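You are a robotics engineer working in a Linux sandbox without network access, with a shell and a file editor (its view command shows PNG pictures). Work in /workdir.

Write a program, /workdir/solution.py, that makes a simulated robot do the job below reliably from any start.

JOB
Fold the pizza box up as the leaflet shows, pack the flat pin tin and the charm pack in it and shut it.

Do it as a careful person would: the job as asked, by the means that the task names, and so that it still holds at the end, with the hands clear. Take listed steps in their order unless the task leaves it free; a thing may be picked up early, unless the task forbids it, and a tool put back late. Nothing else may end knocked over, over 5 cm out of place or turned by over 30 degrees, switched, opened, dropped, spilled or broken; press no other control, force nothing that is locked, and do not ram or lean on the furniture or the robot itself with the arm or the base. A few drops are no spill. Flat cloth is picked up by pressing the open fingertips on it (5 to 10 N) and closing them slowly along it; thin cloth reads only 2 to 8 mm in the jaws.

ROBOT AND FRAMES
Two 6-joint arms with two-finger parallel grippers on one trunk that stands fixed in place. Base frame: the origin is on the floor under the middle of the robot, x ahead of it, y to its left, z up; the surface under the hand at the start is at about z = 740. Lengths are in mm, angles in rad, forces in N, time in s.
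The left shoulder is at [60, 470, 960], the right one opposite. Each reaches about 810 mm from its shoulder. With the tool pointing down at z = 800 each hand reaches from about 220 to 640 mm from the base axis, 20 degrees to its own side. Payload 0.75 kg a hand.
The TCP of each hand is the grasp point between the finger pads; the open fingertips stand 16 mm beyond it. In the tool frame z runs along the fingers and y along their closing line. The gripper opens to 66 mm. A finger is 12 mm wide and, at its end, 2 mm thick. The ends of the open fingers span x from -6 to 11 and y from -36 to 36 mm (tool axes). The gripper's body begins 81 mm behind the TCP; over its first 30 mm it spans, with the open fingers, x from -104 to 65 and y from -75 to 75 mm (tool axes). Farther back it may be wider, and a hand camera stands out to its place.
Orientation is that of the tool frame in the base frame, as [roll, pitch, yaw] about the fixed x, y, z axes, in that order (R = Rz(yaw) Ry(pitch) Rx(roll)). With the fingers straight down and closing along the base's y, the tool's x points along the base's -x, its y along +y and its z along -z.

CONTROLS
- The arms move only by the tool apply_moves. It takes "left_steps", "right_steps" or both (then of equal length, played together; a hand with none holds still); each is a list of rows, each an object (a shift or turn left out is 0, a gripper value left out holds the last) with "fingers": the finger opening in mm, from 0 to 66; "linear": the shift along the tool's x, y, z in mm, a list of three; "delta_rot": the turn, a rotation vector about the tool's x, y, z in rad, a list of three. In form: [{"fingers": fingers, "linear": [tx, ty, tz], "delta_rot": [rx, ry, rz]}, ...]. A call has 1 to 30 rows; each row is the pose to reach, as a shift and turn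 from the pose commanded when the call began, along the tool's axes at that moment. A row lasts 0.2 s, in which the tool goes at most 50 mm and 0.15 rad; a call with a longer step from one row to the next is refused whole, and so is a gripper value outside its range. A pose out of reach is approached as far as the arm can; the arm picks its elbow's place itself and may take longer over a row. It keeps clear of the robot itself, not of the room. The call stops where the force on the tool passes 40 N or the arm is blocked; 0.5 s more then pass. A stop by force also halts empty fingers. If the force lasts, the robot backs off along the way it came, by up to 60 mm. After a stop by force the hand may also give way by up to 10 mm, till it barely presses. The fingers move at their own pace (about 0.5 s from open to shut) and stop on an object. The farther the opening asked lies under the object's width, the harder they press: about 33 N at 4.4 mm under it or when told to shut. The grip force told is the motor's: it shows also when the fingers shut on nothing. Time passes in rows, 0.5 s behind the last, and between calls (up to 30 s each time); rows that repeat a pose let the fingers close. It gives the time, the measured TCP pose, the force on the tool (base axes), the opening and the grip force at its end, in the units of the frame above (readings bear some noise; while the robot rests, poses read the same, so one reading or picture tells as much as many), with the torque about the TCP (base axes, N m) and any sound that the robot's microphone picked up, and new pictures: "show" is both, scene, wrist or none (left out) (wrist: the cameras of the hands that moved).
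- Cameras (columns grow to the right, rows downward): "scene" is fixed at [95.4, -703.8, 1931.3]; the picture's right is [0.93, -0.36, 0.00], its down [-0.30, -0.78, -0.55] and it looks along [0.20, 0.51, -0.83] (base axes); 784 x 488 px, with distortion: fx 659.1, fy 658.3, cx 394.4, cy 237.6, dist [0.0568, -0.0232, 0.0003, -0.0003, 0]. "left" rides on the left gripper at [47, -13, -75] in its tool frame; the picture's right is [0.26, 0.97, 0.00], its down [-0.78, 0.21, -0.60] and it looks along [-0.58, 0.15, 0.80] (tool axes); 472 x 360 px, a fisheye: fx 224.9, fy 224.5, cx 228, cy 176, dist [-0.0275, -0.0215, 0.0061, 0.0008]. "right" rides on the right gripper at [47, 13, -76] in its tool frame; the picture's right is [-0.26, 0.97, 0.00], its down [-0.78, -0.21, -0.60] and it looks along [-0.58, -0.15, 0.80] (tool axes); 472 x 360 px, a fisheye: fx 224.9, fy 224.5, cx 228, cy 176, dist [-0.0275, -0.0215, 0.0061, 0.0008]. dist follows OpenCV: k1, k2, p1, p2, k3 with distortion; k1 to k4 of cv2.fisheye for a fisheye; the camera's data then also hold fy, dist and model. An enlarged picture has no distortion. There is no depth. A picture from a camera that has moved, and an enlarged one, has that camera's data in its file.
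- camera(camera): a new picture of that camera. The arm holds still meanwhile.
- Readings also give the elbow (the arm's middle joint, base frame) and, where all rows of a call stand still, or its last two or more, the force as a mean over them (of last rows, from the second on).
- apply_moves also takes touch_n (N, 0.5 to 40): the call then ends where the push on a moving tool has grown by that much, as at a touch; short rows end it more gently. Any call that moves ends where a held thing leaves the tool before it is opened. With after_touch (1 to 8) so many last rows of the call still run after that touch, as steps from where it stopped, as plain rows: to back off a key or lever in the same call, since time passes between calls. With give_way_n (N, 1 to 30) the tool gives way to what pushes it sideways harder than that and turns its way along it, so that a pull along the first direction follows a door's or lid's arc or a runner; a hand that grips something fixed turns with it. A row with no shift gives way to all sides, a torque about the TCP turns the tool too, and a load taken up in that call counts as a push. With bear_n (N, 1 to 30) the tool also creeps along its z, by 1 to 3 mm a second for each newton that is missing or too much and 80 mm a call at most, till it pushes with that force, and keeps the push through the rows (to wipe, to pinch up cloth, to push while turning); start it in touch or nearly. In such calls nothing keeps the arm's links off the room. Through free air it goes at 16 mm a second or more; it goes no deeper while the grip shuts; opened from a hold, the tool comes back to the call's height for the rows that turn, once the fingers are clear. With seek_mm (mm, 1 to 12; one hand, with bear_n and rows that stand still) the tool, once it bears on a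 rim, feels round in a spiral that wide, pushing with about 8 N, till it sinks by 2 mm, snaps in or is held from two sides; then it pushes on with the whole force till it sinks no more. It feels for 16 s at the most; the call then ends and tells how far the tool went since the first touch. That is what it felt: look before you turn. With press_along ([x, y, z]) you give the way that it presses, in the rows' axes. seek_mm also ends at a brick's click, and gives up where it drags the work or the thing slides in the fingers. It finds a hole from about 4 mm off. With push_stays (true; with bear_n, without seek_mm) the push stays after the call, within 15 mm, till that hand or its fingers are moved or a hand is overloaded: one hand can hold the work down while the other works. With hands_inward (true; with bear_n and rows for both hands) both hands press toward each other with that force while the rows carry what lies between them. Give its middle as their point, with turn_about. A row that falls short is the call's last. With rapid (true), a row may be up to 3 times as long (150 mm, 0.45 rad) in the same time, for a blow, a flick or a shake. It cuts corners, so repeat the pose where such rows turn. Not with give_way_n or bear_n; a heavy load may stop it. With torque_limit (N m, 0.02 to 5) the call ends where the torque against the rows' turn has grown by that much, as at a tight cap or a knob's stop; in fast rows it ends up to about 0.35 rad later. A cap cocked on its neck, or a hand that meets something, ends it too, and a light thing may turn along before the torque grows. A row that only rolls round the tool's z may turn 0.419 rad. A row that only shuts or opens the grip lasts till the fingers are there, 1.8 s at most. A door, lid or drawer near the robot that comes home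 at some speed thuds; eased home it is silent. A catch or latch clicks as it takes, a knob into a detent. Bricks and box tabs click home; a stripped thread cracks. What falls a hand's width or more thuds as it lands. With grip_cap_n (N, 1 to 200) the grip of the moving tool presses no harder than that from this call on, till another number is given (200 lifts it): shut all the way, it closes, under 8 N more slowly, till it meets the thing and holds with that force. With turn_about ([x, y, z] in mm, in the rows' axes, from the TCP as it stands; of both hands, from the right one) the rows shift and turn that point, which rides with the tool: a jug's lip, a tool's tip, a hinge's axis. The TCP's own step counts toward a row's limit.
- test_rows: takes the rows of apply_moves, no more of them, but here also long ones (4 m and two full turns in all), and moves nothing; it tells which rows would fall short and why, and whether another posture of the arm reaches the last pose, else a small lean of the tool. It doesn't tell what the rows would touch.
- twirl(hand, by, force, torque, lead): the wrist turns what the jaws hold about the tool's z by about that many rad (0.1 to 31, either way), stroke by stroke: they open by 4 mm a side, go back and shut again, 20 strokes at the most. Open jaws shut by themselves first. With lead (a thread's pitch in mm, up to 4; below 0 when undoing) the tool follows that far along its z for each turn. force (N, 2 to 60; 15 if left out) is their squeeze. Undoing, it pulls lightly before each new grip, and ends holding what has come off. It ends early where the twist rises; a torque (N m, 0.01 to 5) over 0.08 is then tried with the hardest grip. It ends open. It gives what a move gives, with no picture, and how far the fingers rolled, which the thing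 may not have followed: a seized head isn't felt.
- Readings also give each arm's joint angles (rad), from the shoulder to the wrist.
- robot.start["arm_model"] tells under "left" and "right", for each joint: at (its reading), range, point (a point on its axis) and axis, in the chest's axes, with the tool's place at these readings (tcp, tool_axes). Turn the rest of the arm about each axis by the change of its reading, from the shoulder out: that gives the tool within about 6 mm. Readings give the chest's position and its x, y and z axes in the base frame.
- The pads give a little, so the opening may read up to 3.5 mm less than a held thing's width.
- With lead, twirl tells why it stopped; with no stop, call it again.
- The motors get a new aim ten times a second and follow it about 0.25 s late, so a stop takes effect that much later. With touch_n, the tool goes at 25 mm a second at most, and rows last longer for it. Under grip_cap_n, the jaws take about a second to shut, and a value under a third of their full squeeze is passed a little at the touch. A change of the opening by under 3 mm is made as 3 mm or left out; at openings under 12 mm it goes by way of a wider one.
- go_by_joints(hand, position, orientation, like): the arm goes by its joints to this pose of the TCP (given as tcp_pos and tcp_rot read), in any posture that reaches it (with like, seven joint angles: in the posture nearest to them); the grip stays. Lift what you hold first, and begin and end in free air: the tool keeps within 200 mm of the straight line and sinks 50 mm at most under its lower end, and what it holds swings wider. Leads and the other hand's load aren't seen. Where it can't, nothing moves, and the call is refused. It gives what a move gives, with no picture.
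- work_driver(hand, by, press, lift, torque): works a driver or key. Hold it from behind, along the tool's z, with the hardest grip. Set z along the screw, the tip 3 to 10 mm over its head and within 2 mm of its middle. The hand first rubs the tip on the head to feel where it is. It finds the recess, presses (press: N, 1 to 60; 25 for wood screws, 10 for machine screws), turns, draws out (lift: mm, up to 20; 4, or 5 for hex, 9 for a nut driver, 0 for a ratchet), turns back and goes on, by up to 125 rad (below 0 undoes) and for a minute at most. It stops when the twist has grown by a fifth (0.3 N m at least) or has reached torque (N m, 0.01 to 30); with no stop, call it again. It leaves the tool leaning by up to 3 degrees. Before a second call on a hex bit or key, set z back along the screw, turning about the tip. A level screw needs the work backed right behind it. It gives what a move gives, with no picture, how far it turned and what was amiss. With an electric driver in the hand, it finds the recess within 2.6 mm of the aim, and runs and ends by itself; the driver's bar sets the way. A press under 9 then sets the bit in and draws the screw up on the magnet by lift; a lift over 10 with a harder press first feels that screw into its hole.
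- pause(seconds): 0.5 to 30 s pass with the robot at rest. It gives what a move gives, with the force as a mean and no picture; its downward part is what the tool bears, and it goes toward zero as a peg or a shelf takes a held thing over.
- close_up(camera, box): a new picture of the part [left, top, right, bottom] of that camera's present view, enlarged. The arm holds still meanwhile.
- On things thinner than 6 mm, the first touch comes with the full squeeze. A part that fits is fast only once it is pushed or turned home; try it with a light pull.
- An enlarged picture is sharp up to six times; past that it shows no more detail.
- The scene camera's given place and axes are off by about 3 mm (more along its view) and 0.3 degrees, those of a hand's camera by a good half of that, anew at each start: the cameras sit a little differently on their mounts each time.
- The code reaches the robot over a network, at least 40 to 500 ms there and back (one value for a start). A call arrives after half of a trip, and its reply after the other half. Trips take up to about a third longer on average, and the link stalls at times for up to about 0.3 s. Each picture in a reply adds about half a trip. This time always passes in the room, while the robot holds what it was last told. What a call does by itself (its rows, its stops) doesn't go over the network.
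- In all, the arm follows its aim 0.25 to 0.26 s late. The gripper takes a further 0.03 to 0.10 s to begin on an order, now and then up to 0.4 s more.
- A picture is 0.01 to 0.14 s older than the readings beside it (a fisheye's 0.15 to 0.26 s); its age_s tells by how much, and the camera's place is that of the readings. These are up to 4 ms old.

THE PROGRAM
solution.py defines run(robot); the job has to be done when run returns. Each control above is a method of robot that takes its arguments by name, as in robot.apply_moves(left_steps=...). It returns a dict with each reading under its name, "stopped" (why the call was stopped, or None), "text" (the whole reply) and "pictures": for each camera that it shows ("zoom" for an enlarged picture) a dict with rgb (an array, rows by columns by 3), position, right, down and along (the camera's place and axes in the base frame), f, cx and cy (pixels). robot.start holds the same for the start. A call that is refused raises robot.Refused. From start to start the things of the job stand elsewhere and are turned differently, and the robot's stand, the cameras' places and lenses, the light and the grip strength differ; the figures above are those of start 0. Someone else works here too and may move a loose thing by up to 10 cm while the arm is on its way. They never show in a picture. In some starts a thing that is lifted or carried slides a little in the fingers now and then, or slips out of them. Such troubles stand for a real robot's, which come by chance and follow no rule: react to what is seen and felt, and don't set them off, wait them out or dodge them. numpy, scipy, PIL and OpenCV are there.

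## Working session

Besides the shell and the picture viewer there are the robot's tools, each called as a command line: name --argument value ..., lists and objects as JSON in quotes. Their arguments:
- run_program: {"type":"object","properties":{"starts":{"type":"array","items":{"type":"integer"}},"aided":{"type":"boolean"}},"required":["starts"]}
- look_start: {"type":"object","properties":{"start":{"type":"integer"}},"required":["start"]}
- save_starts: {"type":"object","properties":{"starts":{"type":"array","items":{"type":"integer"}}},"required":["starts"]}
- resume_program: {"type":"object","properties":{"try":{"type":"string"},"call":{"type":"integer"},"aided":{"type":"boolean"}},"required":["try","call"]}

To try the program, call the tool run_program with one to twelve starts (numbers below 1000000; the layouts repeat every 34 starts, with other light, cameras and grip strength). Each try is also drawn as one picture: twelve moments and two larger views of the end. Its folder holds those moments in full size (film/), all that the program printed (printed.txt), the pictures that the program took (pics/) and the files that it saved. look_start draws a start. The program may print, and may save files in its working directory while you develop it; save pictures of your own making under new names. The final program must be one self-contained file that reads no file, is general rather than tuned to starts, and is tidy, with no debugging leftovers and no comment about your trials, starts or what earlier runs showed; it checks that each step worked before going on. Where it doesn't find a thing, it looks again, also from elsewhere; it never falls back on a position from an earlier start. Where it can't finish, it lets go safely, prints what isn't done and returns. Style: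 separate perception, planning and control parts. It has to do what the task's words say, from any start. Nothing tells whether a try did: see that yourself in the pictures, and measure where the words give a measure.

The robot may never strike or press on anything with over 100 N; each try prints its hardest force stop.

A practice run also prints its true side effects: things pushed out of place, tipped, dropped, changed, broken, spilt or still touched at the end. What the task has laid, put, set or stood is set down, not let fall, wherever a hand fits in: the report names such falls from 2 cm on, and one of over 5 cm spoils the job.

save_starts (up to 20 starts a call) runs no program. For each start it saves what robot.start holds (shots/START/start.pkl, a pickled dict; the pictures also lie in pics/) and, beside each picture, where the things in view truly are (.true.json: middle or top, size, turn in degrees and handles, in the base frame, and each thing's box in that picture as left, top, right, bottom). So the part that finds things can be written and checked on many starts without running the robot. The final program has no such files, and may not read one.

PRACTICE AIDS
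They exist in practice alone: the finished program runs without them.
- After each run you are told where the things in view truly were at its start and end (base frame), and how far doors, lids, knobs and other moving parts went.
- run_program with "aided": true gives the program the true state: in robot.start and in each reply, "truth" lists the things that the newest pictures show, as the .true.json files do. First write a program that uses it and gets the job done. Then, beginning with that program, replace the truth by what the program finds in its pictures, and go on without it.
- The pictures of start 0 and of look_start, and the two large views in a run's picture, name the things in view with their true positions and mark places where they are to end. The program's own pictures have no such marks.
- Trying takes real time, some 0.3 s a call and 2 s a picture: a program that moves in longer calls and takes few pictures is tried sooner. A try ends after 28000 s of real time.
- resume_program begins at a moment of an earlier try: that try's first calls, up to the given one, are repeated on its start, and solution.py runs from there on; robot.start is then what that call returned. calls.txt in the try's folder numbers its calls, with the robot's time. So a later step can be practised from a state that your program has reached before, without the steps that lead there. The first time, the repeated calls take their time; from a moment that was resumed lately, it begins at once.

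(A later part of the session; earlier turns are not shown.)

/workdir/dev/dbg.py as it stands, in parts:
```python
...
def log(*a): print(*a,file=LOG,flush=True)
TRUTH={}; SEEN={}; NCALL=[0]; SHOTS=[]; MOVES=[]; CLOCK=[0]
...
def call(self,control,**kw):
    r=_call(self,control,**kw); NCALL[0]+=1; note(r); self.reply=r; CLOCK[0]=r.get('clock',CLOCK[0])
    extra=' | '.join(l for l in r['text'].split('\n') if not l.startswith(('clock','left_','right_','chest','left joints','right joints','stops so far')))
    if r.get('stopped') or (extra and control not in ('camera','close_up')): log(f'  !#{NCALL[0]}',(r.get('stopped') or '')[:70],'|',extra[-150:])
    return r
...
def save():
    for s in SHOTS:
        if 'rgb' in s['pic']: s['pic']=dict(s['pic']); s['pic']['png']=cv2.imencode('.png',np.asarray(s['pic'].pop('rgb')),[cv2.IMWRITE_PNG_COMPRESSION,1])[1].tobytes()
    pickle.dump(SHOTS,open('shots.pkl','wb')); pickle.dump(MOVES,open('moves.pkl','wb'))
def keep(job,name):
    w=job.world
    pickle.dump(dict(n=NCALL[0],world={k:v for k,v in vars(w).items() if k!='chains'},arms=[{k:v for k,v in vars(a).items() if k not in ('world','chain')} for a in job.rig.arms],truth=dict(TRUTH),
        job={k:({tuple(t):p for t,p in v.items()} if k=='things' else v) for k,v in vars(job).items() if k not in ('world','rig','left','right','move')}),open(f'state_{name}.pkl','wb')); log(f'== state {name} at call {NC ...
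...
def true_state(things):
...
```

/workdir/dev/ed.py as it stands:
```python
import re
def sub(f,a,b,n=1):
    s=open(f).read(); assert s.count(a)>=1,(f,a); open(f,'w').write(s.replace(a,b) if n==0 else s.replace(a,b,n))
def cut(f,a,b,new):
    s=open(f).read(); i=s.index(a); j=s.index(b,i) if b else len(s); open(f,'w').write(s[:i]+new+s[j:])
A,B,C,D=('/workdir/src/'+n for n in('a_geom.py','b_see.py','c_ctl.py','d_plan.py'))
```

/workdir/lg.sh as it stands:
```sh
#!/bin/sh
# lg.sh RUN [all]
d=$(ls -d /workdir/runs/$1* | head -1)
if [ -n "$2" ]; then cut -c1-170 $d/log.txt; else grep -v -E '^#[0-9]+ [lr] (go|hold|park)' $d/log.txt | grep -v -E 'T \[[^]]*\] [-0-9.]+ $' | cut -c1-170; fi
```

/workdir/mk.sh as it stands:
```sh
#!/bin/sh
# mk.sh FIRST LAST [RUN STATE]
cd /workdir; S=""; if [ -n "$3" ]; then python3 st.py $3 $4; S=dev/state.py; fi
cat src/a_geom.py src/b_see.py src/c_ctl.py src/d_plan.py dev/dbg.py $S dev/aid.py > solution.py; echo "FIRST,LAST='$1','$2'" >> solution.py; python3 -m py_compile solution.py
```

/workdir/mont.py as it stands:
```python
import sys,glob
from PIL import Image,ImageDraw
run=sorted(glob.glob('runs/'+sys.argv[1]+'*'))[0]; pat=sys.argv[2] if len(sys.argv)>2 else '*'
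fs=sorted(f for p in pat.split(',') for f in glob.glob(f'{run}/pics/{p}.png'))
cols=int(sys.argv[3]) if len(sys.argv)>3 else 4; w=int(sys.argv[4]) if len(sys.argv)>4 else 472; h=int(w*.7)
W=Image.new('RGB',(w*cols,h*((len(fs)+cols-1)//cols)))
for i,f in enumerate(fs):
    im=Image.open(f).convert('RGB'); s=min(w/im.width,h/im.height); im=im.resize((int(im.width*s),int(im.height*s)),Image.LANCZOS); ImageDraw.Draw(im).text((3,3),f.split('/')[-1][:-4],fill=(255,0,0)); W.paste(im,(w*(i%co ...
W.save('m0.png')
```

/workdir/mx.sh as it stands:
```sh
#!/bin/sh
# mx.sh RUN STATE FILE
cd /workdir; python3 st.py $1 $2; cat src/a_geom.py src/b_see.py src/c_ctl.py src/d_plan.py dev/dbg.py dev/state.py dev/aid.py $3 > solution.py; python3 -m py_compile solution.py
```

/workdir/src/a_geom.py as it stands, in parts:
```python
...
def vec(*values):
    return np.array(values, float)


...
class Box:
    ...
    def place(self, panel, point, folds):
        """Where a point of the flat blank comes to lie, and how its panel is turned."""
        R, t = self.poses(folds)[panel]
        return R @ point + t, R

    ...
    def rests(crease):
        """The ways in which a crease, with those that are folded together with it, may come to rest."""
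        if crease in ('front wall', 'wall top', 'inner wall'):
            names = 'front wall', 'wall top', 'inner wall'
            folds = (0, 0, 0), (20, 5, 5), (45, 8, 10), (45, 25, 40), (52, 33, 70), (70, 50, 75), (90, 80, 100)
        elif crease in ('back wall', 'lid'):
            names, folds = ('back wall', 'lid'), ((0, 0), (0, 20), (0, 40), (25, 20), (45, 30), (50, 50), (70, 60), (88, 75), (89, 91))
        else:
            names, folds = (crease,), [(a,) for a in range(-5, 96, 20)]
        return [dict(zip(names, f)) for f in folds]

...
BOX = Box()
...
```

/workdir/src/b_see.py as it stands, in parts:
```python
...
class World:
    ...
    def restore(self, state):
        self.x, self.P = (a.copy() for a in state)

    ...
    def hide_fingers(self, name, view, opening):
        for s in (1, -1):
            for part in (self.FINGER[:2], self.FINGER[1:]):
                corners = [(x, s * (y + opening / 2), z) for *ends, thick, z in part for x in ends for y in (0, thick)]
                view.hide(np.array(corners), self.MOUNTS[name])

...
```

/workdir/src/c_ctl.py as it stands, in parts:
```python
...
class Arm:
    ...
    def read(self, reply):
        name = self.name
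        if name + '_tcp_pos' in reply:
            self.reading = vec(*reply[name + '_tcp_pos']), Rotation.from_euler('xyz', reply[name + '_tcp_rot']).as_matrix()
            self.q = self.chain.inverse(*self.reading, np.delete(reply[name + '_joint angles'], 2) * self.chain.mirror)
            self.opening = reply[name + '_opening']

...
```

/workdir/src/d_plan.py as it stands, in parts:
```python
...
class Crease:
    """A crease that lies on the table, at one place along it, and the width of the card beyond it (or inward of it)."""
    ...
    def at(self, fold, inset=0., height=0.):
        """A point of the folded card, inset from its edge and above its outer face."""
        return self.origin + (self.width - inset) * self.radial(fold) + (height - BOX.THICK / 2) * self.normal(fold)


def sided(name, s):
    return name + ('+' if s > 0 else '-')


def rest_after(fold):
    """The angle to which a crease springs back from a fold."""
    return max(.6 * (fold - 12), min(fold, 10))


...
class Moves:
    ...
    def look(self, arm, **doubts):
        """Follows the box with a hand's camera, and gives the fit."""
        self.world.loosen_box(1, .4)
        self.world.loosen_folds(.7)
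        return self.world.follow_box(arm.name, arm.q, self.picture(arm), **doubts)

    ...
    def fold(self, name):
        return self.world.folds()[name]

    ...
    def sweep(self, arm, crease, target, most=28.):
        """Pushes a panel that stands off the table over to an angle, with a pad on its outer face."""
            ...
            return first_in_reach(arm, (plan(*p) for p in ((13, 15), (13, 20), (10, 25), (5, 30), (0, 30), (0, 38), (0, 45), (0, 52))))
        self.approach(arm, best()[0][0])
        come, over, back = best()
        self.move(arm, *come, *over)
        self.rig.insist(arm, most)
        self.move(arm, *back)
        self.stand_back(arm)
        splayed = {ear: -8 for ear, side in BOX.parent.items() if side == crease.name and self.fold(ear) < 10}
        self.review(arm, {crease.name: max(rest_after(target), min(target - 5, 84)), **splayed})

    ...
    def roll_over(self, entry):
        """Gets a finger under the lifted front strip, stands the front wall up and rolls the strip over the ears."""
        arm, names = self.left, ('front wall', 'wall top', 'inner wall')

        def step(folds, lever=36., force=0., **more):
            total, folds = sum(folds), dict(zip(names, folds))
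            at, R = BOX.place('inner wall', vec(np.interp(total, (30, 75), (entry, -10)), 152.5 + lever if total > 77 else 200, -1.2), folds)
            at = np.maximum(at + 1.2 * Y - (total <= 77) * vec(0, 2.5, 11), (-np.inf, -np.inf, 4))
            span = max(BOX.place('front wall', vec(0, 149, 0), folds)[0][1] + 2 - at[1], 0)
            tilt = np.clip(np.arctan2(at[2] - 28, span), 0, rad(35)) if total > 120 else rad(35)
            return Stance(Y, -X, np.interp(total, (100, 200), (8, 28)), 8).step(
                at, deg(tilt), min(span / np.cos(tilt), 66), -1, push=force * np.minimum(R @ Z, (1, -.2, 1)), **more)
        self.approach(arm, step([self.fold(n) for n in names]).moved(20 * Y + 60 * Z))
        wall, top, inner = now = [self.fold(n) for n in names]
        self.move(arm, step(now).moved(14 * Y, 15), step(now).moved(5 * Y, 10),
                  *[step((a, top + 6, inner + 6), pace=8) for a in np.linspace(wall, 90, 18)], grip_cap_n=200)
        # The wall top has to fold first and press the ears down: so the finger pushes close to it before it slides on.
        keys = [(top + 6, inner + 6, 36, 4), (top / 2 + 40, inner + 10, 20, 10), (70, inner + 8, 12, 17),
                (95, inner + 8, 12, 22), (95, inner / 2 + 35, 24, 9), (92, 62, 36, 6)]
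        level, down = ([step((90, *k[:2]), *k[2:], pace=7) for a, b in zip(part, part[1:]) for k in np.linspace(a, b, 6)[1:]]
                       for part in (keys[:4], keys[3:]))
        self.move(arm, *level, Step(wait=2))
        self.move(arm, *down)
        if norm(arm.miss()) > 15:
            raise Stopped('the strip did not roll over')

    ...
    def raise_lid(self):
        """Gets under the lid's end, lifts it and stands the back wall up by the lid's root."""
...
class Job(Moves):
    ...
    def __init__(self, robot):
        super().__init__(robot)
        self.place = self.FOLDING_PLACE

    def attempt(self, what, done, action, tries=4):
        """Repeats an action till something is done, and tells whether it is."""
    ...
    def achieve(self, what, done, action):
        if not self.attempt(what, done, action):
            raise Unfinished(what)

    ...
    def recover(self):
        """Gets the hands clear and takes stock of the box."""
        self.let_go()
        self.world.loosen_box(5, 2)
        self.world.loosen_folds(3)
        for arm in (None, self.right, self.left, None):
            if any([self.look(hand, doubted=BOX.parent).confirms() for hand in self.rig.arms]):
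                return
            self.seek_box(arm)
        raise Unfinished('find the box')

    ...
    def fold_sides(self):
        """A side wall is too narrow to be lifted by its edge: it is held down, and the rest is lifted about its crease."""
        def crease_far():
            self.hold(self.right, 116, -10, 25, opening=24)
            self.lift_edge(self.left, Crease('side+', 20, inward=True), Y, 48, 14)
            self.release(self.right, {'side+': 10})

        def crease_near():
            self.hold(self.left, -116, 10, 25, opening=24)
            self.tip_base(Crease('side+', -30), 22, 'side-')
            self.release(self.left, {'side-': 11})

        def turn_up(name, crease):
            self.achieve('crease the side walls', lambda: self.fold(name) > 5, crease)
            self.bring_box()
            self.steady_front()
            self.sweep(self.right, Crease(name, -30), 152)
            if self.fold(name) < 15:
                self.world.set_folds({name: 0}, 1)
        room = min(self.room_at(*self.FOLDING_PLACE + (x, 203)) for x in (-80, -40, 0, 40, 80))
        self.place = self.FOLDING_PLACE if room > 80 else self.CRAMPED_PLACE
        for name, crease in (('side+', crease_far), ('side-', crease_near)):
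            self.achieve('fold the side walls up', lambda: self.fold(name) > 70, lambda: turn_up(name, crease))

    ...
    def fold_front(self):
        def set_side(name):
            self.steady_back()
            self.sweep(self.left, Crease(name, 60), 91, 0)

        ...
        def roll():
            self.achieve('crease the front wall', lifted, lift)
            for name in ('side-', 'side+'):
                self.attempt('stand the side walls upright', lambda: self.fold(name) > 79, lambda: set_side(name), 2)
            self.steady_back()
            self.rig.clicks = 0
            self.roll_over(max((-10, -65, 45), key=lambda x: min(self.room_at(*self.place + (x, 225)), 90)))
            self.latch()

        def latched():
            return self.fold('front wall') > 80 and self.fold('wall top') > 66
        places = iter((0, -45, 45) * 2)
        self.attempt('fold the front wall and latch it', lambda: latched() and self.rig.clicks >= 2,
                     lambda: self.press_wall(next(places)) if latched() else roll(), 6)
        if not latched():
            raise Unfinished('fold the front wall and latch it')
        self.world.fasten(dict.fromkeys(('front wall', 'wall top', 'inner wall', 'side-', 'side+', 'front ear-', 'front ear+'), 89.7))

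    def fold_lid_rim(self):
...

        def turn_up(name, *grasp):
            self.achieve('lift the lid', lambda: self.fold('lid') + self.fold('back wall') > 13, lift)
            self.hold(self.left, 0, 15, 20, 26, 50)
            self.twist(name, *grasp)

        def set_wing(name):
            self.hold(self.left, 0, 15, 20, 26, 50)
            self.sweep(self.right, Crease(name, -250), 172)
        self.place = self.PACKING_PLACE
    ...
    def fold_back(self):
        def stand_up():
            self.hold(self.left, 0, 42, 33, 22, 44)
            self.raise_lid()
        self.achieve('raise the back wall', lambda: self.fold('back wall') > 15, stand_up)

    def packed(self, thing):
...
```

```bash
cd /workdir && python3 - <<'EOF'
exec(open('dev/ed.py').read())
sub(D,"self.sweep(self.right, Crease(name, -30), 152)","self.sweep(self.right, Crease(name, -30), 168)")
sub(D,"max(rest_after(target), min(target - 5, 84))","max(rest_after(target - 5), min(target - 3, 88))")
sub(D,"lambda: self.fold(name) > 70, lambda: turn_up(name, crease))","lambda: self.fold(name) > 80, lambda: turn_up(name, crease))")
sub(D,"lambda: self.fold(name) > 79, lambda: set_side(name), 2)","lambda: self.fold(name) > 86, lambda: set_side(name), 2)")
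EOF
cat > dev/x23.py <<'EOF'
class Exp(Job):
    def peek(self):
        r=self.rig.call('camera',camera='left'); a=true_state(TRUTH)[1]; log('     ',[a[k] for k in ('front wall','wall top','inner wall','front ear-','front ear+','side-','side+')])
    def roll_over(self,entry):
        keep(self,'preroll'); mv=self.move
        def move(arm,*steps,**kw):
            if kw or len(steps)<8: mv(arm,*steps,**kw); self.peek(); return
            for i in range(0,len(steps),2): mv(arm,*steps[i:i+2]); self.peek()
        self.move=move
        try: super().roll_over(entry)
        finally: self.move=mv
        keep(self,'rolled')
    def recover(self): raise Unfinished
def run(robot):
    job=restore(robot,Exp)
    try:
        for n in ('fold_sides','fold_ears','fold_front'): log('=====',n); getattr(job,n)(); keep(job,n)
    except Exception: log(traceback.format_exc()[-50:]); save()
EOF
./mx.sh 087_start2 survey dev/x23.py
```

```text
087_start2 call 29
```

resume_program --try "087_start2" --call 29 --aided true

```text
start 2: the program ran to its end; ended at 181 s after 63 calls; force stops 1, the hardest at 40 N; side effects: swap box front is still touched; swap box right side is still touched; picture: runs/089_start2/film.png
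truly, at the start (base frame, mm): pizza box middle [390.0, -90.0, 741.0], turned -180.0 degrees; flat pin tin middle [387.0, 286.0, 756.0], turned 161.0 degrees; pizza box inside top [390.0, -92.0, 743.0], turned -180.0 degrees; charm pack middle [363.0, 196.0, 756.0], turned 170.0 degrees; pizza box right side middle [274.0, -90.0, 741.0], turned to 0.0 degrees (shut 90.0, open 0.0); pizza box back wall middle [390.0, -212.0, 741.0], turned to -0.0 degrees (shut 90.0, open 0.0); pizza box right back ear middle [274.0, -211.0, 741.0], turned to 0.0 degrees (shut 90.0, open 0.0); notions board middle [375.0, 241.0, 744.0], turned 165.0 degrees; pizza box front wall middle [390.0, 31.0, 741.0], turned to -0.0 degrees (shut 90.0, open 0.0); pizza box inner wall middle [390.0, 86.0, 741.0], turned to 0.0 degrees (shut 90.0, open 0.0); pizza box right front ear middle [274.0, 32.0, 741.0], turned to -0.0 degrees (shut 90.0, open 0.0); pizza box left side middle [506.0, -90.0, 741.0], turned to 0.0 degrees (shut 90.0, open 0.0); pizza box wall top middle [390.0, 59.0, 741.0], turned to -0.0 degrees (shut 90.0, open 0.0); pizza box left back ear middle [506.0, -211.0, 741.0], turned to 0.0 degrees (shut 90.0, open 0.0); pizza box left front ear middle [506.0, 32.0, 741.0], turned to -0.0 degrees (shut 90.0, open 0.0); pizza box lid middle [390.0, -328.0, 741.0], turned to 0.0 degrees (shut 90.0, open 0.0)
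truly, at the end (base frame, mm): pizza box middle [398.0, -106.0, 741.0], turned 178.0 degrees; flat pin tin middle [387.0, 286.0, 756.0], turned 161.0 degrees; pizza box inside top [398.0, -107.0, 743.0], turned 178.0 degrees; charm pack middle [363.0, 196.0, 756.0], turned 170.0 degrees; pizza box front wall middle [402.0, 16.0, 741.0], turned to -0.0 degrees (shut 90.0, open 0.0); pizza box wall top middle [402.0, 44.0, 742.0], turned to 0.1 degrees (shut 90.0, open 0.0); pizza box right side middle [327.0, -103.0, 756.0], turned to 143.9 degrees (shut 90.0, open 0.0); pizza box inner wall middle [403.0, 71.0, 742.0], turned to -0.0 degrees (shut 90.0, open 0.0); pizza box right front ear middle [325.0, 18.0, 762.0], turned to -16.1 degrees (shut 90.0, open 0.0); pizza box left front ear middle [503.0, 13.0, 765.0], turned to -13.8 degrees (shut 90.0, open 0.0); pizza box back wall middle [395.0, -227.0, 742.0], turned to 1.0 degrees (shut 90.0, open 0.0); pizza box right back ear middle [318.0, -223.0, 762.0], turned to -16.2 degrees (shut 90.0, open 0.0); pizza box left side middle [492.0, -108.0, 766.0], turned to 83.7 degrees (shut 90.0, open 0.0); pizza box left back ear middle [495.0, -228.0, 765.0], turned to -14.0 degrees (shut 90.0, open 0.0); pizza box lid middle [391.0, -343.0, 742.0], turned to -1.2 degrees (shut 90.0, open 0.0); pizza box right lid wing middle [285.0, -343.0, 742.0], turned to 1.4 degrees (shut 90.0, open 0.0)
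truly, parts that move: pizza box right side turns from 90 (shut) to 0 (open) degrees: 0 at the start, 0 to 143.9 on the way, 143.9 at the end; pizza box back wall turns from 90 (shut) to 0 (open) degrees: -0 at the start, -0.1 to 9.8 on the way, 1 at the end; pizza box right back ear turns from 90 (shut) to 0 (open) degrees: 0 at the start, -16.2 to 0.3 on the way, -16.2 at the end; pizza box front wall turns from 90 (shut) to 0 (open) degrees: -0 at the start, -0 to 1.8 on the way, -0 at the end; pizza box inner wall turns from 90 (shut) to 0 (open) degrees: 0 at the start, 0 to 0 on the way, -0 at the end; pizza box right front ear turns from 90 (shut) to 0 (open) degrees: -0 at the start, -16.1 to 1.4 on the way, -16.1 at the end; pizza box left side turns from 90 (shut) to 0 (open) degrees: 0 at the start, 0 to 148.7 on the way, 83.7 at the end; pizza box wall top turns from 90 (shut) to 0 (open) degrees: -0 at the start, -0.1 to 0.1 on the way, 0.1 at the end
Trying again to fold the side walls up: stopped in row 5 (right hand): the force on the tool passed its limit
```

```bash
cd /workdir && ./lg.sh 089
```

```text
===== fold_sides
  #33 S0 drag r n285 q0.69 T [390. -91.] 0.0 E [ 0.3  0.1 -0.2] 
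#34 r drag [  0. -62.   3.] err [-1.   0.6 -1.4] F [ 1.  3. 13.] o 65.7
#35 r drag [ 15. -77. 113.] err [ 0.2 -0.2 -0.1] F [-0.  0. -7.] o 66.1
  #37 S1 drag r n308 q0.76 T [ 403. -104.] -0.2 E [ 0.7 -0.4 -0.1] 
  #40 S2 hold r n160 q0.74 T [ 403. -104.] -0.2 E [ 1.1 -0.4 -0.1] 
  #44 S3 lift_edge l n307 q0.76 T [ 403. -104.] -0.2 E [ 1.6 -0.7 -0.1] 
#45 l lift_edge [-145.   20.    0.] err [-0.7 -3.  -0.2] F [-5.  9.  5.] o 50.2
#46 l lift_edge [-140.   20.    0.] err [-0.8 -1.1  0. ] F [-20.  14.   7.] o 51.7
#46 r lift_edge [116. -10.   4.] err [ 1.4  0.4 -1.1] F [-3. -3. 23.] o 23.9
#48 l lift_edge [-64.  20. 173.] err [ 22.   14.6 -12.7] F [-14.  17.  -2.] o 50.2
#49 l lift_edge [-162.   20.  105.] err [-0.8  1.1  0.1] F [ 2. -3. -6.] o 50.2
#49 r lift_edge [116. -10.   4.] err [ 1.   0.2 -1.1] F [-4. -3. 24.] o 23.6
#50 r release [116. -10.  94.] err [ 2.  -0.   0.3] F [ 0.  0. -7.] o 23.9
  #52 S4 crease_far r n164 q0.79 h0.89 T [ 402. -104.] -0.3 E [ 0.2  0.7 -0.4] side+=10(+0) lid=4(-4)
  #56 S5 hold l n236 q0.80 T [ 403. -104.] -0.2 E [-0.2  0.4 -0.3] lid=0(-0)
  #60 S6 sweep r n206 q0.73 T [ 402. -104.] -0.3 E [-0.8 -0.  -0.2] 
#62 r sweep [ 50. -30.  12.] err [ 7.1  0.6 11.3] F [ 6. -1. 21.] o 66.1
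#63 r insist [ 50. -30.  12.] err [5.8 0.7 9.4] F [ 9.  2. 27.] o 66.1
#64 r insist [ 50. -30.  12.] err [5.1 0.6 8. ] F [ 7. -1. 32.] o 66.1
#65 r sweep [111. -30. 103.] err [ 0.9 -0.2  1.2] F [-0.  1. -8.] o 66.1
  #68 S7 sweep r n259 q0.65 h0.70 T [ 395. -106.] -3.0 E [2.2 2.9 0.1] side+=86(+1) front ear+=-14(+5) back ear+=-14(+2)
  #72 S8 hold l n202 q0.73 T [ 395. -106.] -2.9 E [0.4 1.7 0.1] 
  #76 S9 tip_base r n174 q0.68 T [ 395. -106.] -2.9 E [-1.2 -0.3  0. ] front ear+=-14(+7)
#77 r tip_base [ 93. -30.  27.] err [ 0.5 -1.6 -4.1] F [-6. -4.  3.] o 1.9
#78 r tip_base [ 91. -30.  37.] err [ 1.2 -1.4 -1. ] F [-13.  -7.   3.] o 1.9
#79 r tip_base [ 91. -30. 107.] err [ 3.1 -0.9  2. ] F [-1.  0. -7.] o 35.7
#80 l release [-114.   12.   93.] err [-1.6 -0.9  2.5] F [ 0.  0. -6.] o 23.9
  #82 S10 crease_near l n228 q0.86 h0.78 T [ 394. -106.] -2.9 E [1.1 0.1 0.2] side-=13(-2) side+=84(+3) front ear+=-14(+7)
  #86 S11 hold l n211 q0.64 T [ 394. -107.] -2.8 E [0.6 0.8 0. ] 
  #90 S12 sweep r n240 q0.89 T [ 394. -106.] -2.7 E [ 0.7 -0.1 -0.2] 
  !#92 stopped in row 5 (right hand): the force on the tool passed its limit  |  row 5 (right hand): the force on the tool passed its limit at 40 N (the readings are from
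#92 r sweep [-53. -30.  27.] err [0. 0. 0.] F [5. 2. 6.] o 66.1
PRINT Trying again to fold the side walls up: stopped in row 5 (right hand): the force on the tool passed its limit at 40 N (the readings are from after the stop); the co
           ^^^^^^^^^^^^^^^^
<run_path>.Unfinished
```

```bash
cd /workdir && for r in 083 084 085; do echo "## $r"; ./lg.sh $r | sed -n '/preroll/,/rolled/p' | head -40; done; python3 mont.py 088 '206_left,209_left,211_left,213_left,215_left,217_left,220_left,222_left,226_left' 3 600
```

```text
## 083
== state preroll at call 166 clock 302.2
#171 l roll_over [-10.  92.  94.] err [ 2.4  2.2 -0.2] F [-8. 12.  4.] o 10.0
      [86.6, 6.9, 6.1, 89.0, 89.1, 82.3, 85.0]
#173 l roll_over [-10.  86.  92.] err [ 2.2  1.6 -0.7] F [3. 0. 5.] o 16.8
      [90.5, 6.9, 6.1, 90.6, 90.3, 82.3, 85.0]
#175 l roll_over [-10.  75.  88.] err [3.6 1.6 1.8] F [3. 2. 6.] o 30.1
      [91.4, 14.7, 12.4, 98.2, 103.4, 82.2, 84.6]
#177 l roll_over [-10.  66.  80.] err [ 3.3 -0.7  3.5] F [3. 1. 7.] o 41.7
      [91.7, 29.1, 13.3, 101.3, 107.5, 82.1, 84.4]
#179 l roll_over [-10.  59.  70.] err [ 2.6 -1.6  3.4] F [ 3. -1.  8.] o 50.3
      [91.5, 45.8, 13.3, 99.3, 105.1, 82.1, 84.4]
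#181 l roll_over [-10.  55.  59.] err [ 2.8 -1.4  6.1] F [ 4. -1.  9.] o 53.9
      [91.3, 56.9, 15.3, 99.0, 102.8, 82.8, 84.4]
#183 l roll_over [-10.  54.  53.] err [2.7 0.2 3.6] F [-4. 14.  9.] o 53.4
      [91.2, 62.7, 21.7, 99.0, 100.0, 84.3, 84.4]
#185 l roll_over [-10.  55.  43.] err [ 2.5 -1.5  6.9] F [-5. 13.  9.] o 46.8
      [91.0, 62.3, 35.4, 98.2, 99.3, 85.3, 85.5]
#187 l roll_over [-10.  59.  33.] err [-0.9 -2.6  2. ] F [-4. 12.  7.] o 41.3
      [89.7, 72.1, 49.2, 93.2, 93.2, 87.2, 87.2]
#189 l roll_over [-10.  65.  25.] err [-2.5 -1.6  0.3] F [-6. 14.  6.] o 34.7
      [87.8, 88.8, 49.8, 89.6, 89.6, 88.9, 88.9]
  !#191 stopped in row 2 (left hand): the held thing left the tool; the comman | stopped in row 2 (left hand): the held thing left the tool; the commanded pose is now the
  !#192 stopped in row 1 (left hand): the held thing left the tool; the comman | stopped in row 1 (left hand): the held thing left the tool; the commanded pose is now the
#193 l roll_over [-10.  72.  19.] err [-1.5 -2.1  2. ] F [ 2. -8.  6.] o 27.4
      [89.9, 97.0, 52.3, 89.6, 89.6, 90.0, 90.0]
== state rolled at call 194 clock 336.1
## 084
## 085
```

View /workdir/m0.png

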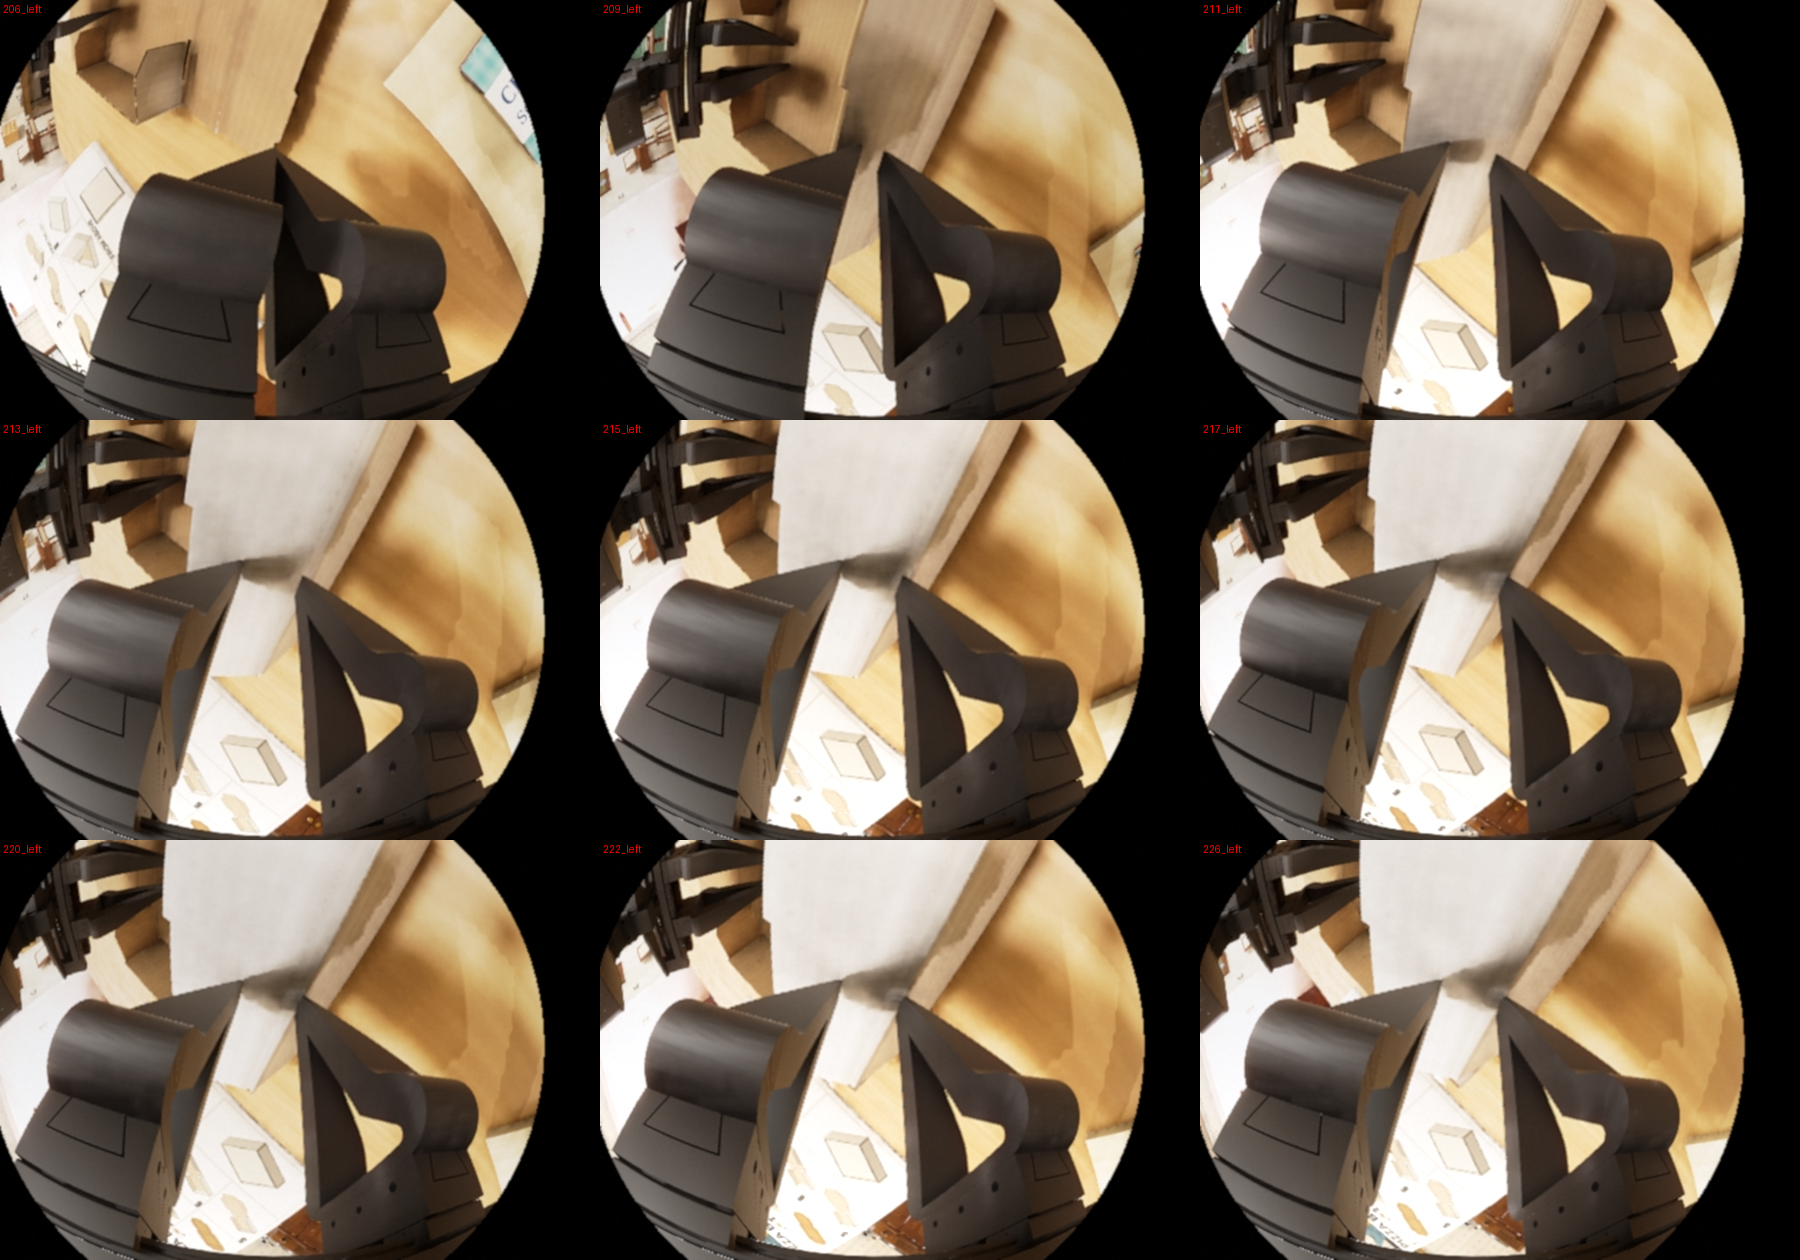

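```bash
cd /workdir && python3 - <<'EOF'
exec(open('dev/ed.py').read())
sub(D,"self.sweep(self.right, Crease(name, -30), 168)","self.sweep(self.right, Crease(name, -30), 152)")
sub(D,"max(rest_after(target - 5), min(target - 3, 88))","max(rest_after(target), min(target - 5, 84))")
sub(D,"lambda: self.fold(name) > 80, lambda: turn_up(name, crease))","lambda: self.fold(name) > 70, lambda: turn_up(name, crease))")
sub(D,"lambda: self.fold(name) > 86, lambda: set_side(name), 2)","lambda: self.fold(name) > 79, lambda: set_side(name), 2)")
sub(D,"""            span = max(BOX.place('front wall', vec(0, 149, 0), folds)[0][1] + 2 - at[1], 0)
""","""            # The outer finger keeps clear at first: a wall that is pushed past upright levers the ears away.
            span = max(BOX.place('front wall', vec(0, 149, 0), folds)[0][1] + np.interp(total, (85, 105, 205, 240), (2, 16, 16, 4)) - at[1], 0)
""")
sub(D,"np.minimum(R @ Z, (1, -.2, 1))","np.minimum(R @ Z + Y * np.interp(total, (110, 140), (0, .5)), (1, np.interp(total, (205, 240), (0, -.2)), 1))")
EOF
sed -i "s/for n in ('fold_sides','fold_ears','fold_front')/for n in ('fold_front',)/" dev/x23.py; ./mx.sh 088 preroll dev/x23.py
```

```text
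088_start2 call 172
```

resume_program --try "088_start2" --call 172 --aided true

```text
start 2: the program ran to its end; ended at 419 s after 50 calls; force stops 0; side effects: none; picture: runs/090_start2/film.png
truly, at the start (base frame, mm): pizza box middle [390.0, -90.0, 741.0], turned -180.0 degrees; flat pin tin middle [387.0, 286.0, 756.0], turned 161.0 degrees; pizza box inside top [390.0, -92.0, 743.0], turned -180.0 degrees; charm pack middle [363.0, 196.0, 756.0], turned 170.0 degrees; pizza box right side middle [274.0, -90.0, 741.0], turned to 0.0 degrees (shut 90.0, open 0.0); pizza box back wall middle [390.0, -212.0, 741.0], turned to -0.0 degrees (shut 90.0, open 0.0); pizza box right back ear middle [274.0, -211.0, 741.0], turned to 0.0 degrees (shut 90.0, open 0.0); notions board middle [375.0, 241.0, 744.0], turned 165.0 degrees; pizza box front wall middle [390.0, 31.0, 741.0], turned to -0.0 degrees (shut 90.0, open 0.0); pizza box inner wall middle [390.0, 86.0, 741.0], turned to 0.0 degrees (shut 90.0, open 0.0); pizza box right front ear middle [274.0, 32.0, 741.0], turned to -0.0 degrees (shut 90.0, open 0.0); pizza box left side middle [506.0, -90.0, 741.0], turned to 0.0 degrees (shut 90.0, open 0.0); pizza box wall top middle [390.0, 59.0, 741.0], turned to -0.0 degrees (shut 90.0, open 0.0); pizza box left back ear middle [506.0, -211.0, 741.0], turned to 0.0 degrees (shut 90.0, open 0.0); pizza box left front ear middle [506.0, 32.0, 741.0], turned to -0.0 degrees (shut 90.0, open 0.0); pizza box lid middle [390.0, -328.0, 741.0], turned to 0.0 degrees (shut 90.0, open 0.0)
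truly, at the end (base frame, mm): pizza box middle [393.0, -105.0, 741.0], turned 179.0 degrees; flat pin tin middle [387.0, 286.0, 756.0], turned 161.0 degrees; pizza box inside top [393.0, -106.0, 743.0], turned 179.0 degrees; charm pack middle [363.0, 196.0, 756.0], turned 170.0 degrees; pizza box wall top middle [395.0, -11.0, 790.0], turned to 94.3 degrees (shut 90.0, open 0.0); pizza box front wall middle [395.0, -8.0, 766.0], turned to 89.5 degrees (shut 90.0, open 0.0); pizza box inner wall middle [395.0, -15.0, 766.0], turned to 84.8 degrees (shut 90.0, open 0.0); pizza box left side middle [484.0, -107.0, 766.0], turned to 90.7 degrees (shut 90.0, open 0.0); pizza box right side middle [302.0, -103.0, 766.0], turned to 91.1 degrees (shut 90.0, open 0.0); pizza box lid middle [388.0, -342.0, 742.0], turned to -1.3 degrees (shut 90.0, open 0.0); pizza box lid flap middle [386.0, -453.0, 742.0], turned to 0.2 degrees (shut 90.0, open 0.0); pizza box right lid wing middle [282.0, -343.0, 742.0], turned to 1.4 degrees (shut 90.0, open 0.0); pizza box left lid wing middle [494.0, -347.0, 742.0], turned to 1.3 degrees (shut 90.0, open 0.0); pizza box left back ear middle [455.0, -201.0, 766.0], turned to 86.0 degrees (shut 90.0, open 0.0); pizza box right back ear middle [327.0, -199.0, 765.0], turned to 85.0 degrees (shut 90.0, open 0.0); pizza box back wall middle [390.0, -226.0, 742.0], turned to 1.0 degrees (shut 90.0, open 0.0)
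truly, parts that move: pizza box right side turns from 90 (shut) to 0 (open) degrees: 0 at the start, 0 to 91.6 on the way, 91.1 at the end; pizza box back wall turns from 90 (shut) to 0 (open) degrees: -0 at the start, -0 to 1.1 on the way, 1 at the end; pizza box right back ear turns from 90 (shut) to 0 (open) degrees: 0 at the start, 0 to 85.4 on the way, 85 at the end; pizza box front wall turns from 90 (shut) to 0 (open) degrees: -0 at the start, -0 to 91.6 on the way, 89.5 at the end; pizza box inner wall turns from 90 (shut) to 0 (open) degrees: 0 at the start, 0 to 109.6 on the way, 84.8 at the end; pizza box right front ear turns from 90 (shut) to 0 (open) degrees: -0 at the start, -0 to 105.5 on the way, 89.6 at the end; pizza box left side turns from 90 (shut) to 0 (open) degrees: 0 at the start, 0 to 92 on the way, 90.7 at the end; pizza box wall top turns from 90 (shut) to 0 (open) degrees: -0 at the start, -0 to 98.5 on the way, 94.3 at the end
```

```bash
cd /workdir && ./lg.sh 090
```

```text
===== fold_front
== state preroll at call 172 clock 0
  #175 S0 roll_over l n191 q0.69 T [ 397. -105.] -2.0 E [-0.8 -1.3  0.4] side-=85(-0) side+=84(+1) front ear-=85(-2) front ear+=88(-1) back ear-=85(-0) back ear+=86(-0) f
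#177 l roll_over [-10.  93.  93.] err [1.5 1.2 0.4] F [-8. 11.  4.] o 22.8
      [88.5, 7.3, 6.4, 89.4, 89.4, 84.6, 83.6]
#179 l roll_over [-10.  85.  85.] err [-0.3  0.2 -0.4] F [2. 2. 7.] o 35.3
      [91.2, 13.1, 10.5, 100.7, 98.7, 84.3, 83.4]
#181 l roll_over [-10.  81.  75.] err [ 0.3 -0.5  2.2] F [2. 2. 9.] o 39.5
      [91.5, 23.9, 12.7, 104.4, 102.0, 84.1, 83.2]
#183 l roll_over [-10.  79.  68.] err [ 1.3 -0.3  1.9] F [3. 0. 9.] o 42.9
      [91.6, 35.0, 12.6, 105.5, 103.1, 84.0, 83.2]
#185 l roll_over [-10.  79.  63.] err [0.9 0.8 1.2] F [ 4. -1. 10.] o 43.3
      [91.6, 46.2, 11.8, 105.0, 102.5, 84.0, 83.1]
#187 l roll_over [-10.  80.  58.] err [ 0.7  2.2 -3.9] F [ 8. -3. 12.] o 41.4
      [85.6, 85.7, 10.4, 91.9, 92.8, 88.1, 88.1]
#189 l roll_over [-10.  79.  55.] err [ 1.   4.9 -4.2] F [ 3.  1. 19.] o 41.4
      [84.4, 94.0, 11.7, 90.1, 91.1, 90.0, 90.2]
#191 l roll_over [-10.  78.  52.] err [ 1.7  2.5 -2.6] F [-2.  7. 18.] o 41.8
      [88.2, 96.8, 13.8, 94.2, 94.6, 91.4, 91.6]
#193 l roll_over [-10.  78.  50.] err [ 1.9  1.6 -1.9] F [-5. 10. 20.] o 41.4
      [88.4, 97.0, 14.6, 94.4, 94.4, 91.6, 91.6]
#195 l roll_over [-10.  74.  46.] err [1.7 2.2 0.2] F [-4. 10. 12.] o 44.8
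      [88.5, 97.1, 14.9, 94.2, 94.2, 91.6, 91.6]
#197 l roll_over [-10.  71.  40.] err [ 0.5 -1.3  4.1] F [-4. 10. 10.] o 42.2
      [88.5, 97.2, 15.0, 94.2, 94.2, 91.6, 91.6]
#199 l roll_over [-10.  70.  33.] err [ 1.  -4.3  8.6] F [-5. 11.  9.] o 36.5
      [88.6, 97.1, 17.2, 93.9, 93.9, 91.6, 91.6]
#201 l roll_over [-10.  70.  26.] err [ 1.  -4.8  8.8] F [-6. 14.  9.] o 33.8
      [88.7, 97.5, 30.9, 92.0, 92.1, 91.5, 91.6]
#203 l roll_over [-10.  73.  19.] err [ 1.9 -3.5  7.3] F [ 1. -2. 11.] o 30.0
      [89.9, 98.4, 42.8, 91.8, 91.9, 91.5, 91.5]
== state rolled at call 204 clock 376.1
  !#205 stopped in row 8 (left hand): the held thing left the tool; the comman | stopped in row 8 (left hand): the held thing left the tool; the commanded pose is now the
  !#206 stopped in row 5 (left hand): the held thing left the tool; the comman | stopped in row 5 (left hand): the held thing left the tool; the commanded pose is now the
#209 l latch [-10.  98.  17.] err [ 0.2 -2.3  1.5] F [  7. -17.  -3.] o 8.4
#211 l latch [-10. 108.  77.] err [ 1.6 -1.3  3.6] F [ 1. -1. -6.] o 29.6
  #215 S1 latch l n422 q0.68 h0.90 T [ 393. -105.] -1.2 E [ 1.1  0.5 -0.2] side-=91(-2) side+=91(-1) front ear-=90(-6) front wall=90(-1) wall top=77(+1) inner wall=102(-0
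  #218 S2 press_wall l n302 q0.59 T [ 393. -105.] -1.2 E [-0.4 -0.1 -0.3] 
  !#219  | heard: click, click
#219 l press_wall [-0. 78. 52.] err [ 0.6 -1.9 -2.3] F [-6.  6. 25.] o 0.0
#220 l press_wall [ -0.  78. 122.] err [-2.2 -1.7  1.9] F [ 0. -2. -8.] o 0.0
  #222 S3 press_wall l n349 q0.67 h1.00 T [ 393. -105.] -1.2 E [-0.2  0.1  0.1] wall top=94(-4) inner wall=85(+5)
== state fold_front at call 222 clock 417.9
```

```bash
cd /workdir && python3 - <<'EOF'
exec(open('dev/ed.py').read())
sub(D,"(95, inner / 2 + 35, 24, 9), (92, 62, 36, 6)]","(95, inner / 2 + 35, 24, 13), (92, 62, 36, 9)]")
sub(A,"(0, 0, 0), (20, 5, 5), (45, 8, 10), (45, 25, 40), (52, 33, 70), (70, 50, 75), (90, 80, 100)","(0, 0, 0), (20, 5, 5), (48, 10, 8), (53, 40, 6), (50, 45, 40), (52, 35, 70), (90, 80, 100)")
sub(D,"self.look(hand, doubted=BOX.parent)","self.look(hand, doubted=self.creases)")
sub(D,"""        self.place = self.FOLDING_PLACE

""","""        self.place, self.creases = self.FOLDING_PLACE, ()

""")
sub(D,"""        self.place = self.FOLDING_PLACE if room > 80 else self.CRAMPED_PLACE
""","""        self.place, self.creases = self.FOLDING_PLACE if room > 80 else self.CRAMPED_PLACE, ('side+', 'side-')
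""")
sub(D,"""            for s in (1, -1):
                self.achieve('turn the ears in'""","""            for s in (1, -1):
                self.creases = sided('side', s), sided(name, s)
                self.achieve('turn the ears in'""")
sub(D,"""        places = iter((0, -45, 45) * 2)
""","""        self.creases, places = ('front wall',), iter((0, -45, 45) * 2)
""")
sub(D,"""        def turn_up(name, *grasp):
""","""        def turn_up(name, *grasp):
            self.creases = 'lid', name
""")
sub(D,"""        def set_wing(name):
""","""        def set_wing(name):
            self.creases = 'lid', name
""")
sub(D,"""            self.raise_lid()
""","""            self.raise_lid()
        self.creases = ('back wall',)
""")
sub(D,"lambda: self.fold(name) > 79, lambda: set_side(name), 2)","lambda: self.fold(name) > 81, lambda: set_side(name), 2)")
EOF
./mk.sh fold_lid_rim finish 090 fold_front
```

```text
090_start2 call 222
```

resume_program --try "090_start2" --call 222 --aided true

```text
start 2: the program ran to its end; ended at 604 s after 96 calls; force stops 0; side effects: none; picture: runs/091_start2/film.png
truly, at the start (base frame, mm): pizza box middle [390.0, -90.0, 741.0], turned -180.0 degrees; flat pin tin middle [387.0, 286.0, 756.0], turned 161.0 degrees; pizza box inside top [390.0, -92.0, 743.0], turned -180.0 degrees; charm pack middle [363.0, 196.0, 756.0], turned 170.0 degrees; pizza box right side middle [274.0, -90.0, 741.0], turned to 0.0 degrees (shut 90.0, open 0.0); pizza box back wall middle [390.0, -212.0, 741.0], turned to -0.0 degrees (shut 90.0, open 0.0); pizza box right back ear middle [274.0, -211.0, 741.0], turned to 0.0 degrees (shut 90.0, open 0.0); notions board middle [375.0, 241.0, 744.0], turned 165.0 degrees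; pizza box front wall middle [390.0, 31.0, 741.0], turned to -0.0 degrees (shut 90.0, open 0.0); pizza box inner wall middle [390.0, 86.0, 741.0], turned to 0.0 degrees (shut 90.0, open 0.0); pizza box right front ear middle [274.0, 32.0, 741.0], turned to -0.0 degrees (shut 90.0, open 0.0); pizza box left side middle [506.0, -90.0, 741.0], turned to 0.0 degrees (shut 90.0, open 0.0); pizza box wall top middle [390.0, 59.0, 741.0], turned to -0.0 degrees (shut 90.0, open 0.0); pizza box left back ear middle [506.0, -211.0, 741.0], turned to 0.0 degrees (shut 90.0, open 0.0); pizza box left front ear middle [506.0, 32.0, 741.0], turned to -0.0 degrees (shut 90.0, open 0.0); pizza box lid middle [390.0, -328.0, 741.0], turned to 0.0 degrees (shut 90.0, open 0.0)
truly, at the end (base frame, mm): pizza box middle [395.0, -37.0, 741.0], turned -178.0 degrees; flat pin tin middle [387.0, 286.0, 756.0], turned 161.0 degrees; pizza box inside top [395.0, -39.0, 743.0], turned -178.0 degrees; charm pack middle [363.0, 196.0, 756.0], turned 170.0 degrees; pizza box lid flap middle [408.0, -370.0, 820.0], turned to -1.4 degrees (shut 90.0, open 0.0); pizza box lid middle [404.0, -267.0, 777.0], turned to 22.6 degrees (shut 90.0, open 0.0); notions board middle [375.0, 241.0, 744.0], turned 165.0 degrees; pizza box right lid wing middle [307.0, -267.0, 794.0], turned to 60.0 degrees (shut 90.0, open 0.0); pizza box left lid wing middle [510.0, -266.0, 779.0], turned to 1.3 degrees (shut 90.0, open 0.0); pizza box wall top middle [391.0, 56.0, 790.0], turned to 94.3 degrees (shut 90.0, open 0.0); pizza box front wall middle [391.0, 60.0, 766.0], turned to 89.5 degrees (shut 90.0, open 0.0); pizza box inner wall middle [392.0, 52.0, 766.0], turned to 84.9 degrees (shut 90.0, open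 0.0); pizza box back wall middle [400.0, -158.0, 742.0], turned to 0.2 degrees (shut 90.0, open 0.0); pizza box right back ear middle [335.0, -135.0, 765.0], turned to 84.9 degrees (shut 90.0, open 0.0); pizza box left back ear middle [462.0, -130.0, 766.0], turned to 85.9 degrees (shut 90.0, open 0.0); pizza box right side middle [304.0, -41.0, 766.0], turned to 91.1 degrees (shut 90.0, open 0.0)
truly, parts that move: pizza box right side turns from 90 (shut) to 0 (open) degrees: 0 at the start, 0 to 91.6 on the way, 91.1 at the end; pizza box back wall turns from 90 (shut) to 0 (open) degrees: -0 at the start, -0 to 1.1 on the way, 0.2 at the end; pizza box right back ear turns from 90 (shut) to 0 (open) degrees: 0 at the start, 0 to 85.3 on the way, 84.9 at the end; pizza box front wall turns from 90 (shut) to 0 (open) degrees: -0 at the start, -0 to 91.6 on the way, 89.5 at the end; pizza box inner wall turns from 90 (shut) to 0 (open) degrees: 0 at the start, 0 to 109.6 on the way, 84.9 at the end; pizza box right front ear turns from 90 (shut) to 0 (open) degrees: -0 at the start, -0 to 105.5 on the way, 89.6 at the end; pizza box left side turns from 90 (shut) to 0 (open) degrees: 0 at the start, 0 to 91.6 on the way, 90.6 at the end; pizza box wall top turns from 90 (shut) to 0 (open) degrees: -0 at the start, -0 to 98.5 on the way, 94.3 at the end
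Trying again to fold the wings up: a pose was out of reach
Trying again to fold the wings up: a pose was out of reach
Trying again to fold the wings up: a pose was out of reach
Trying again to fold the wings up: a pose was out of reach
e
    raise Unfinished(what)
<run_path>.Unfinished: fold the wings up
```

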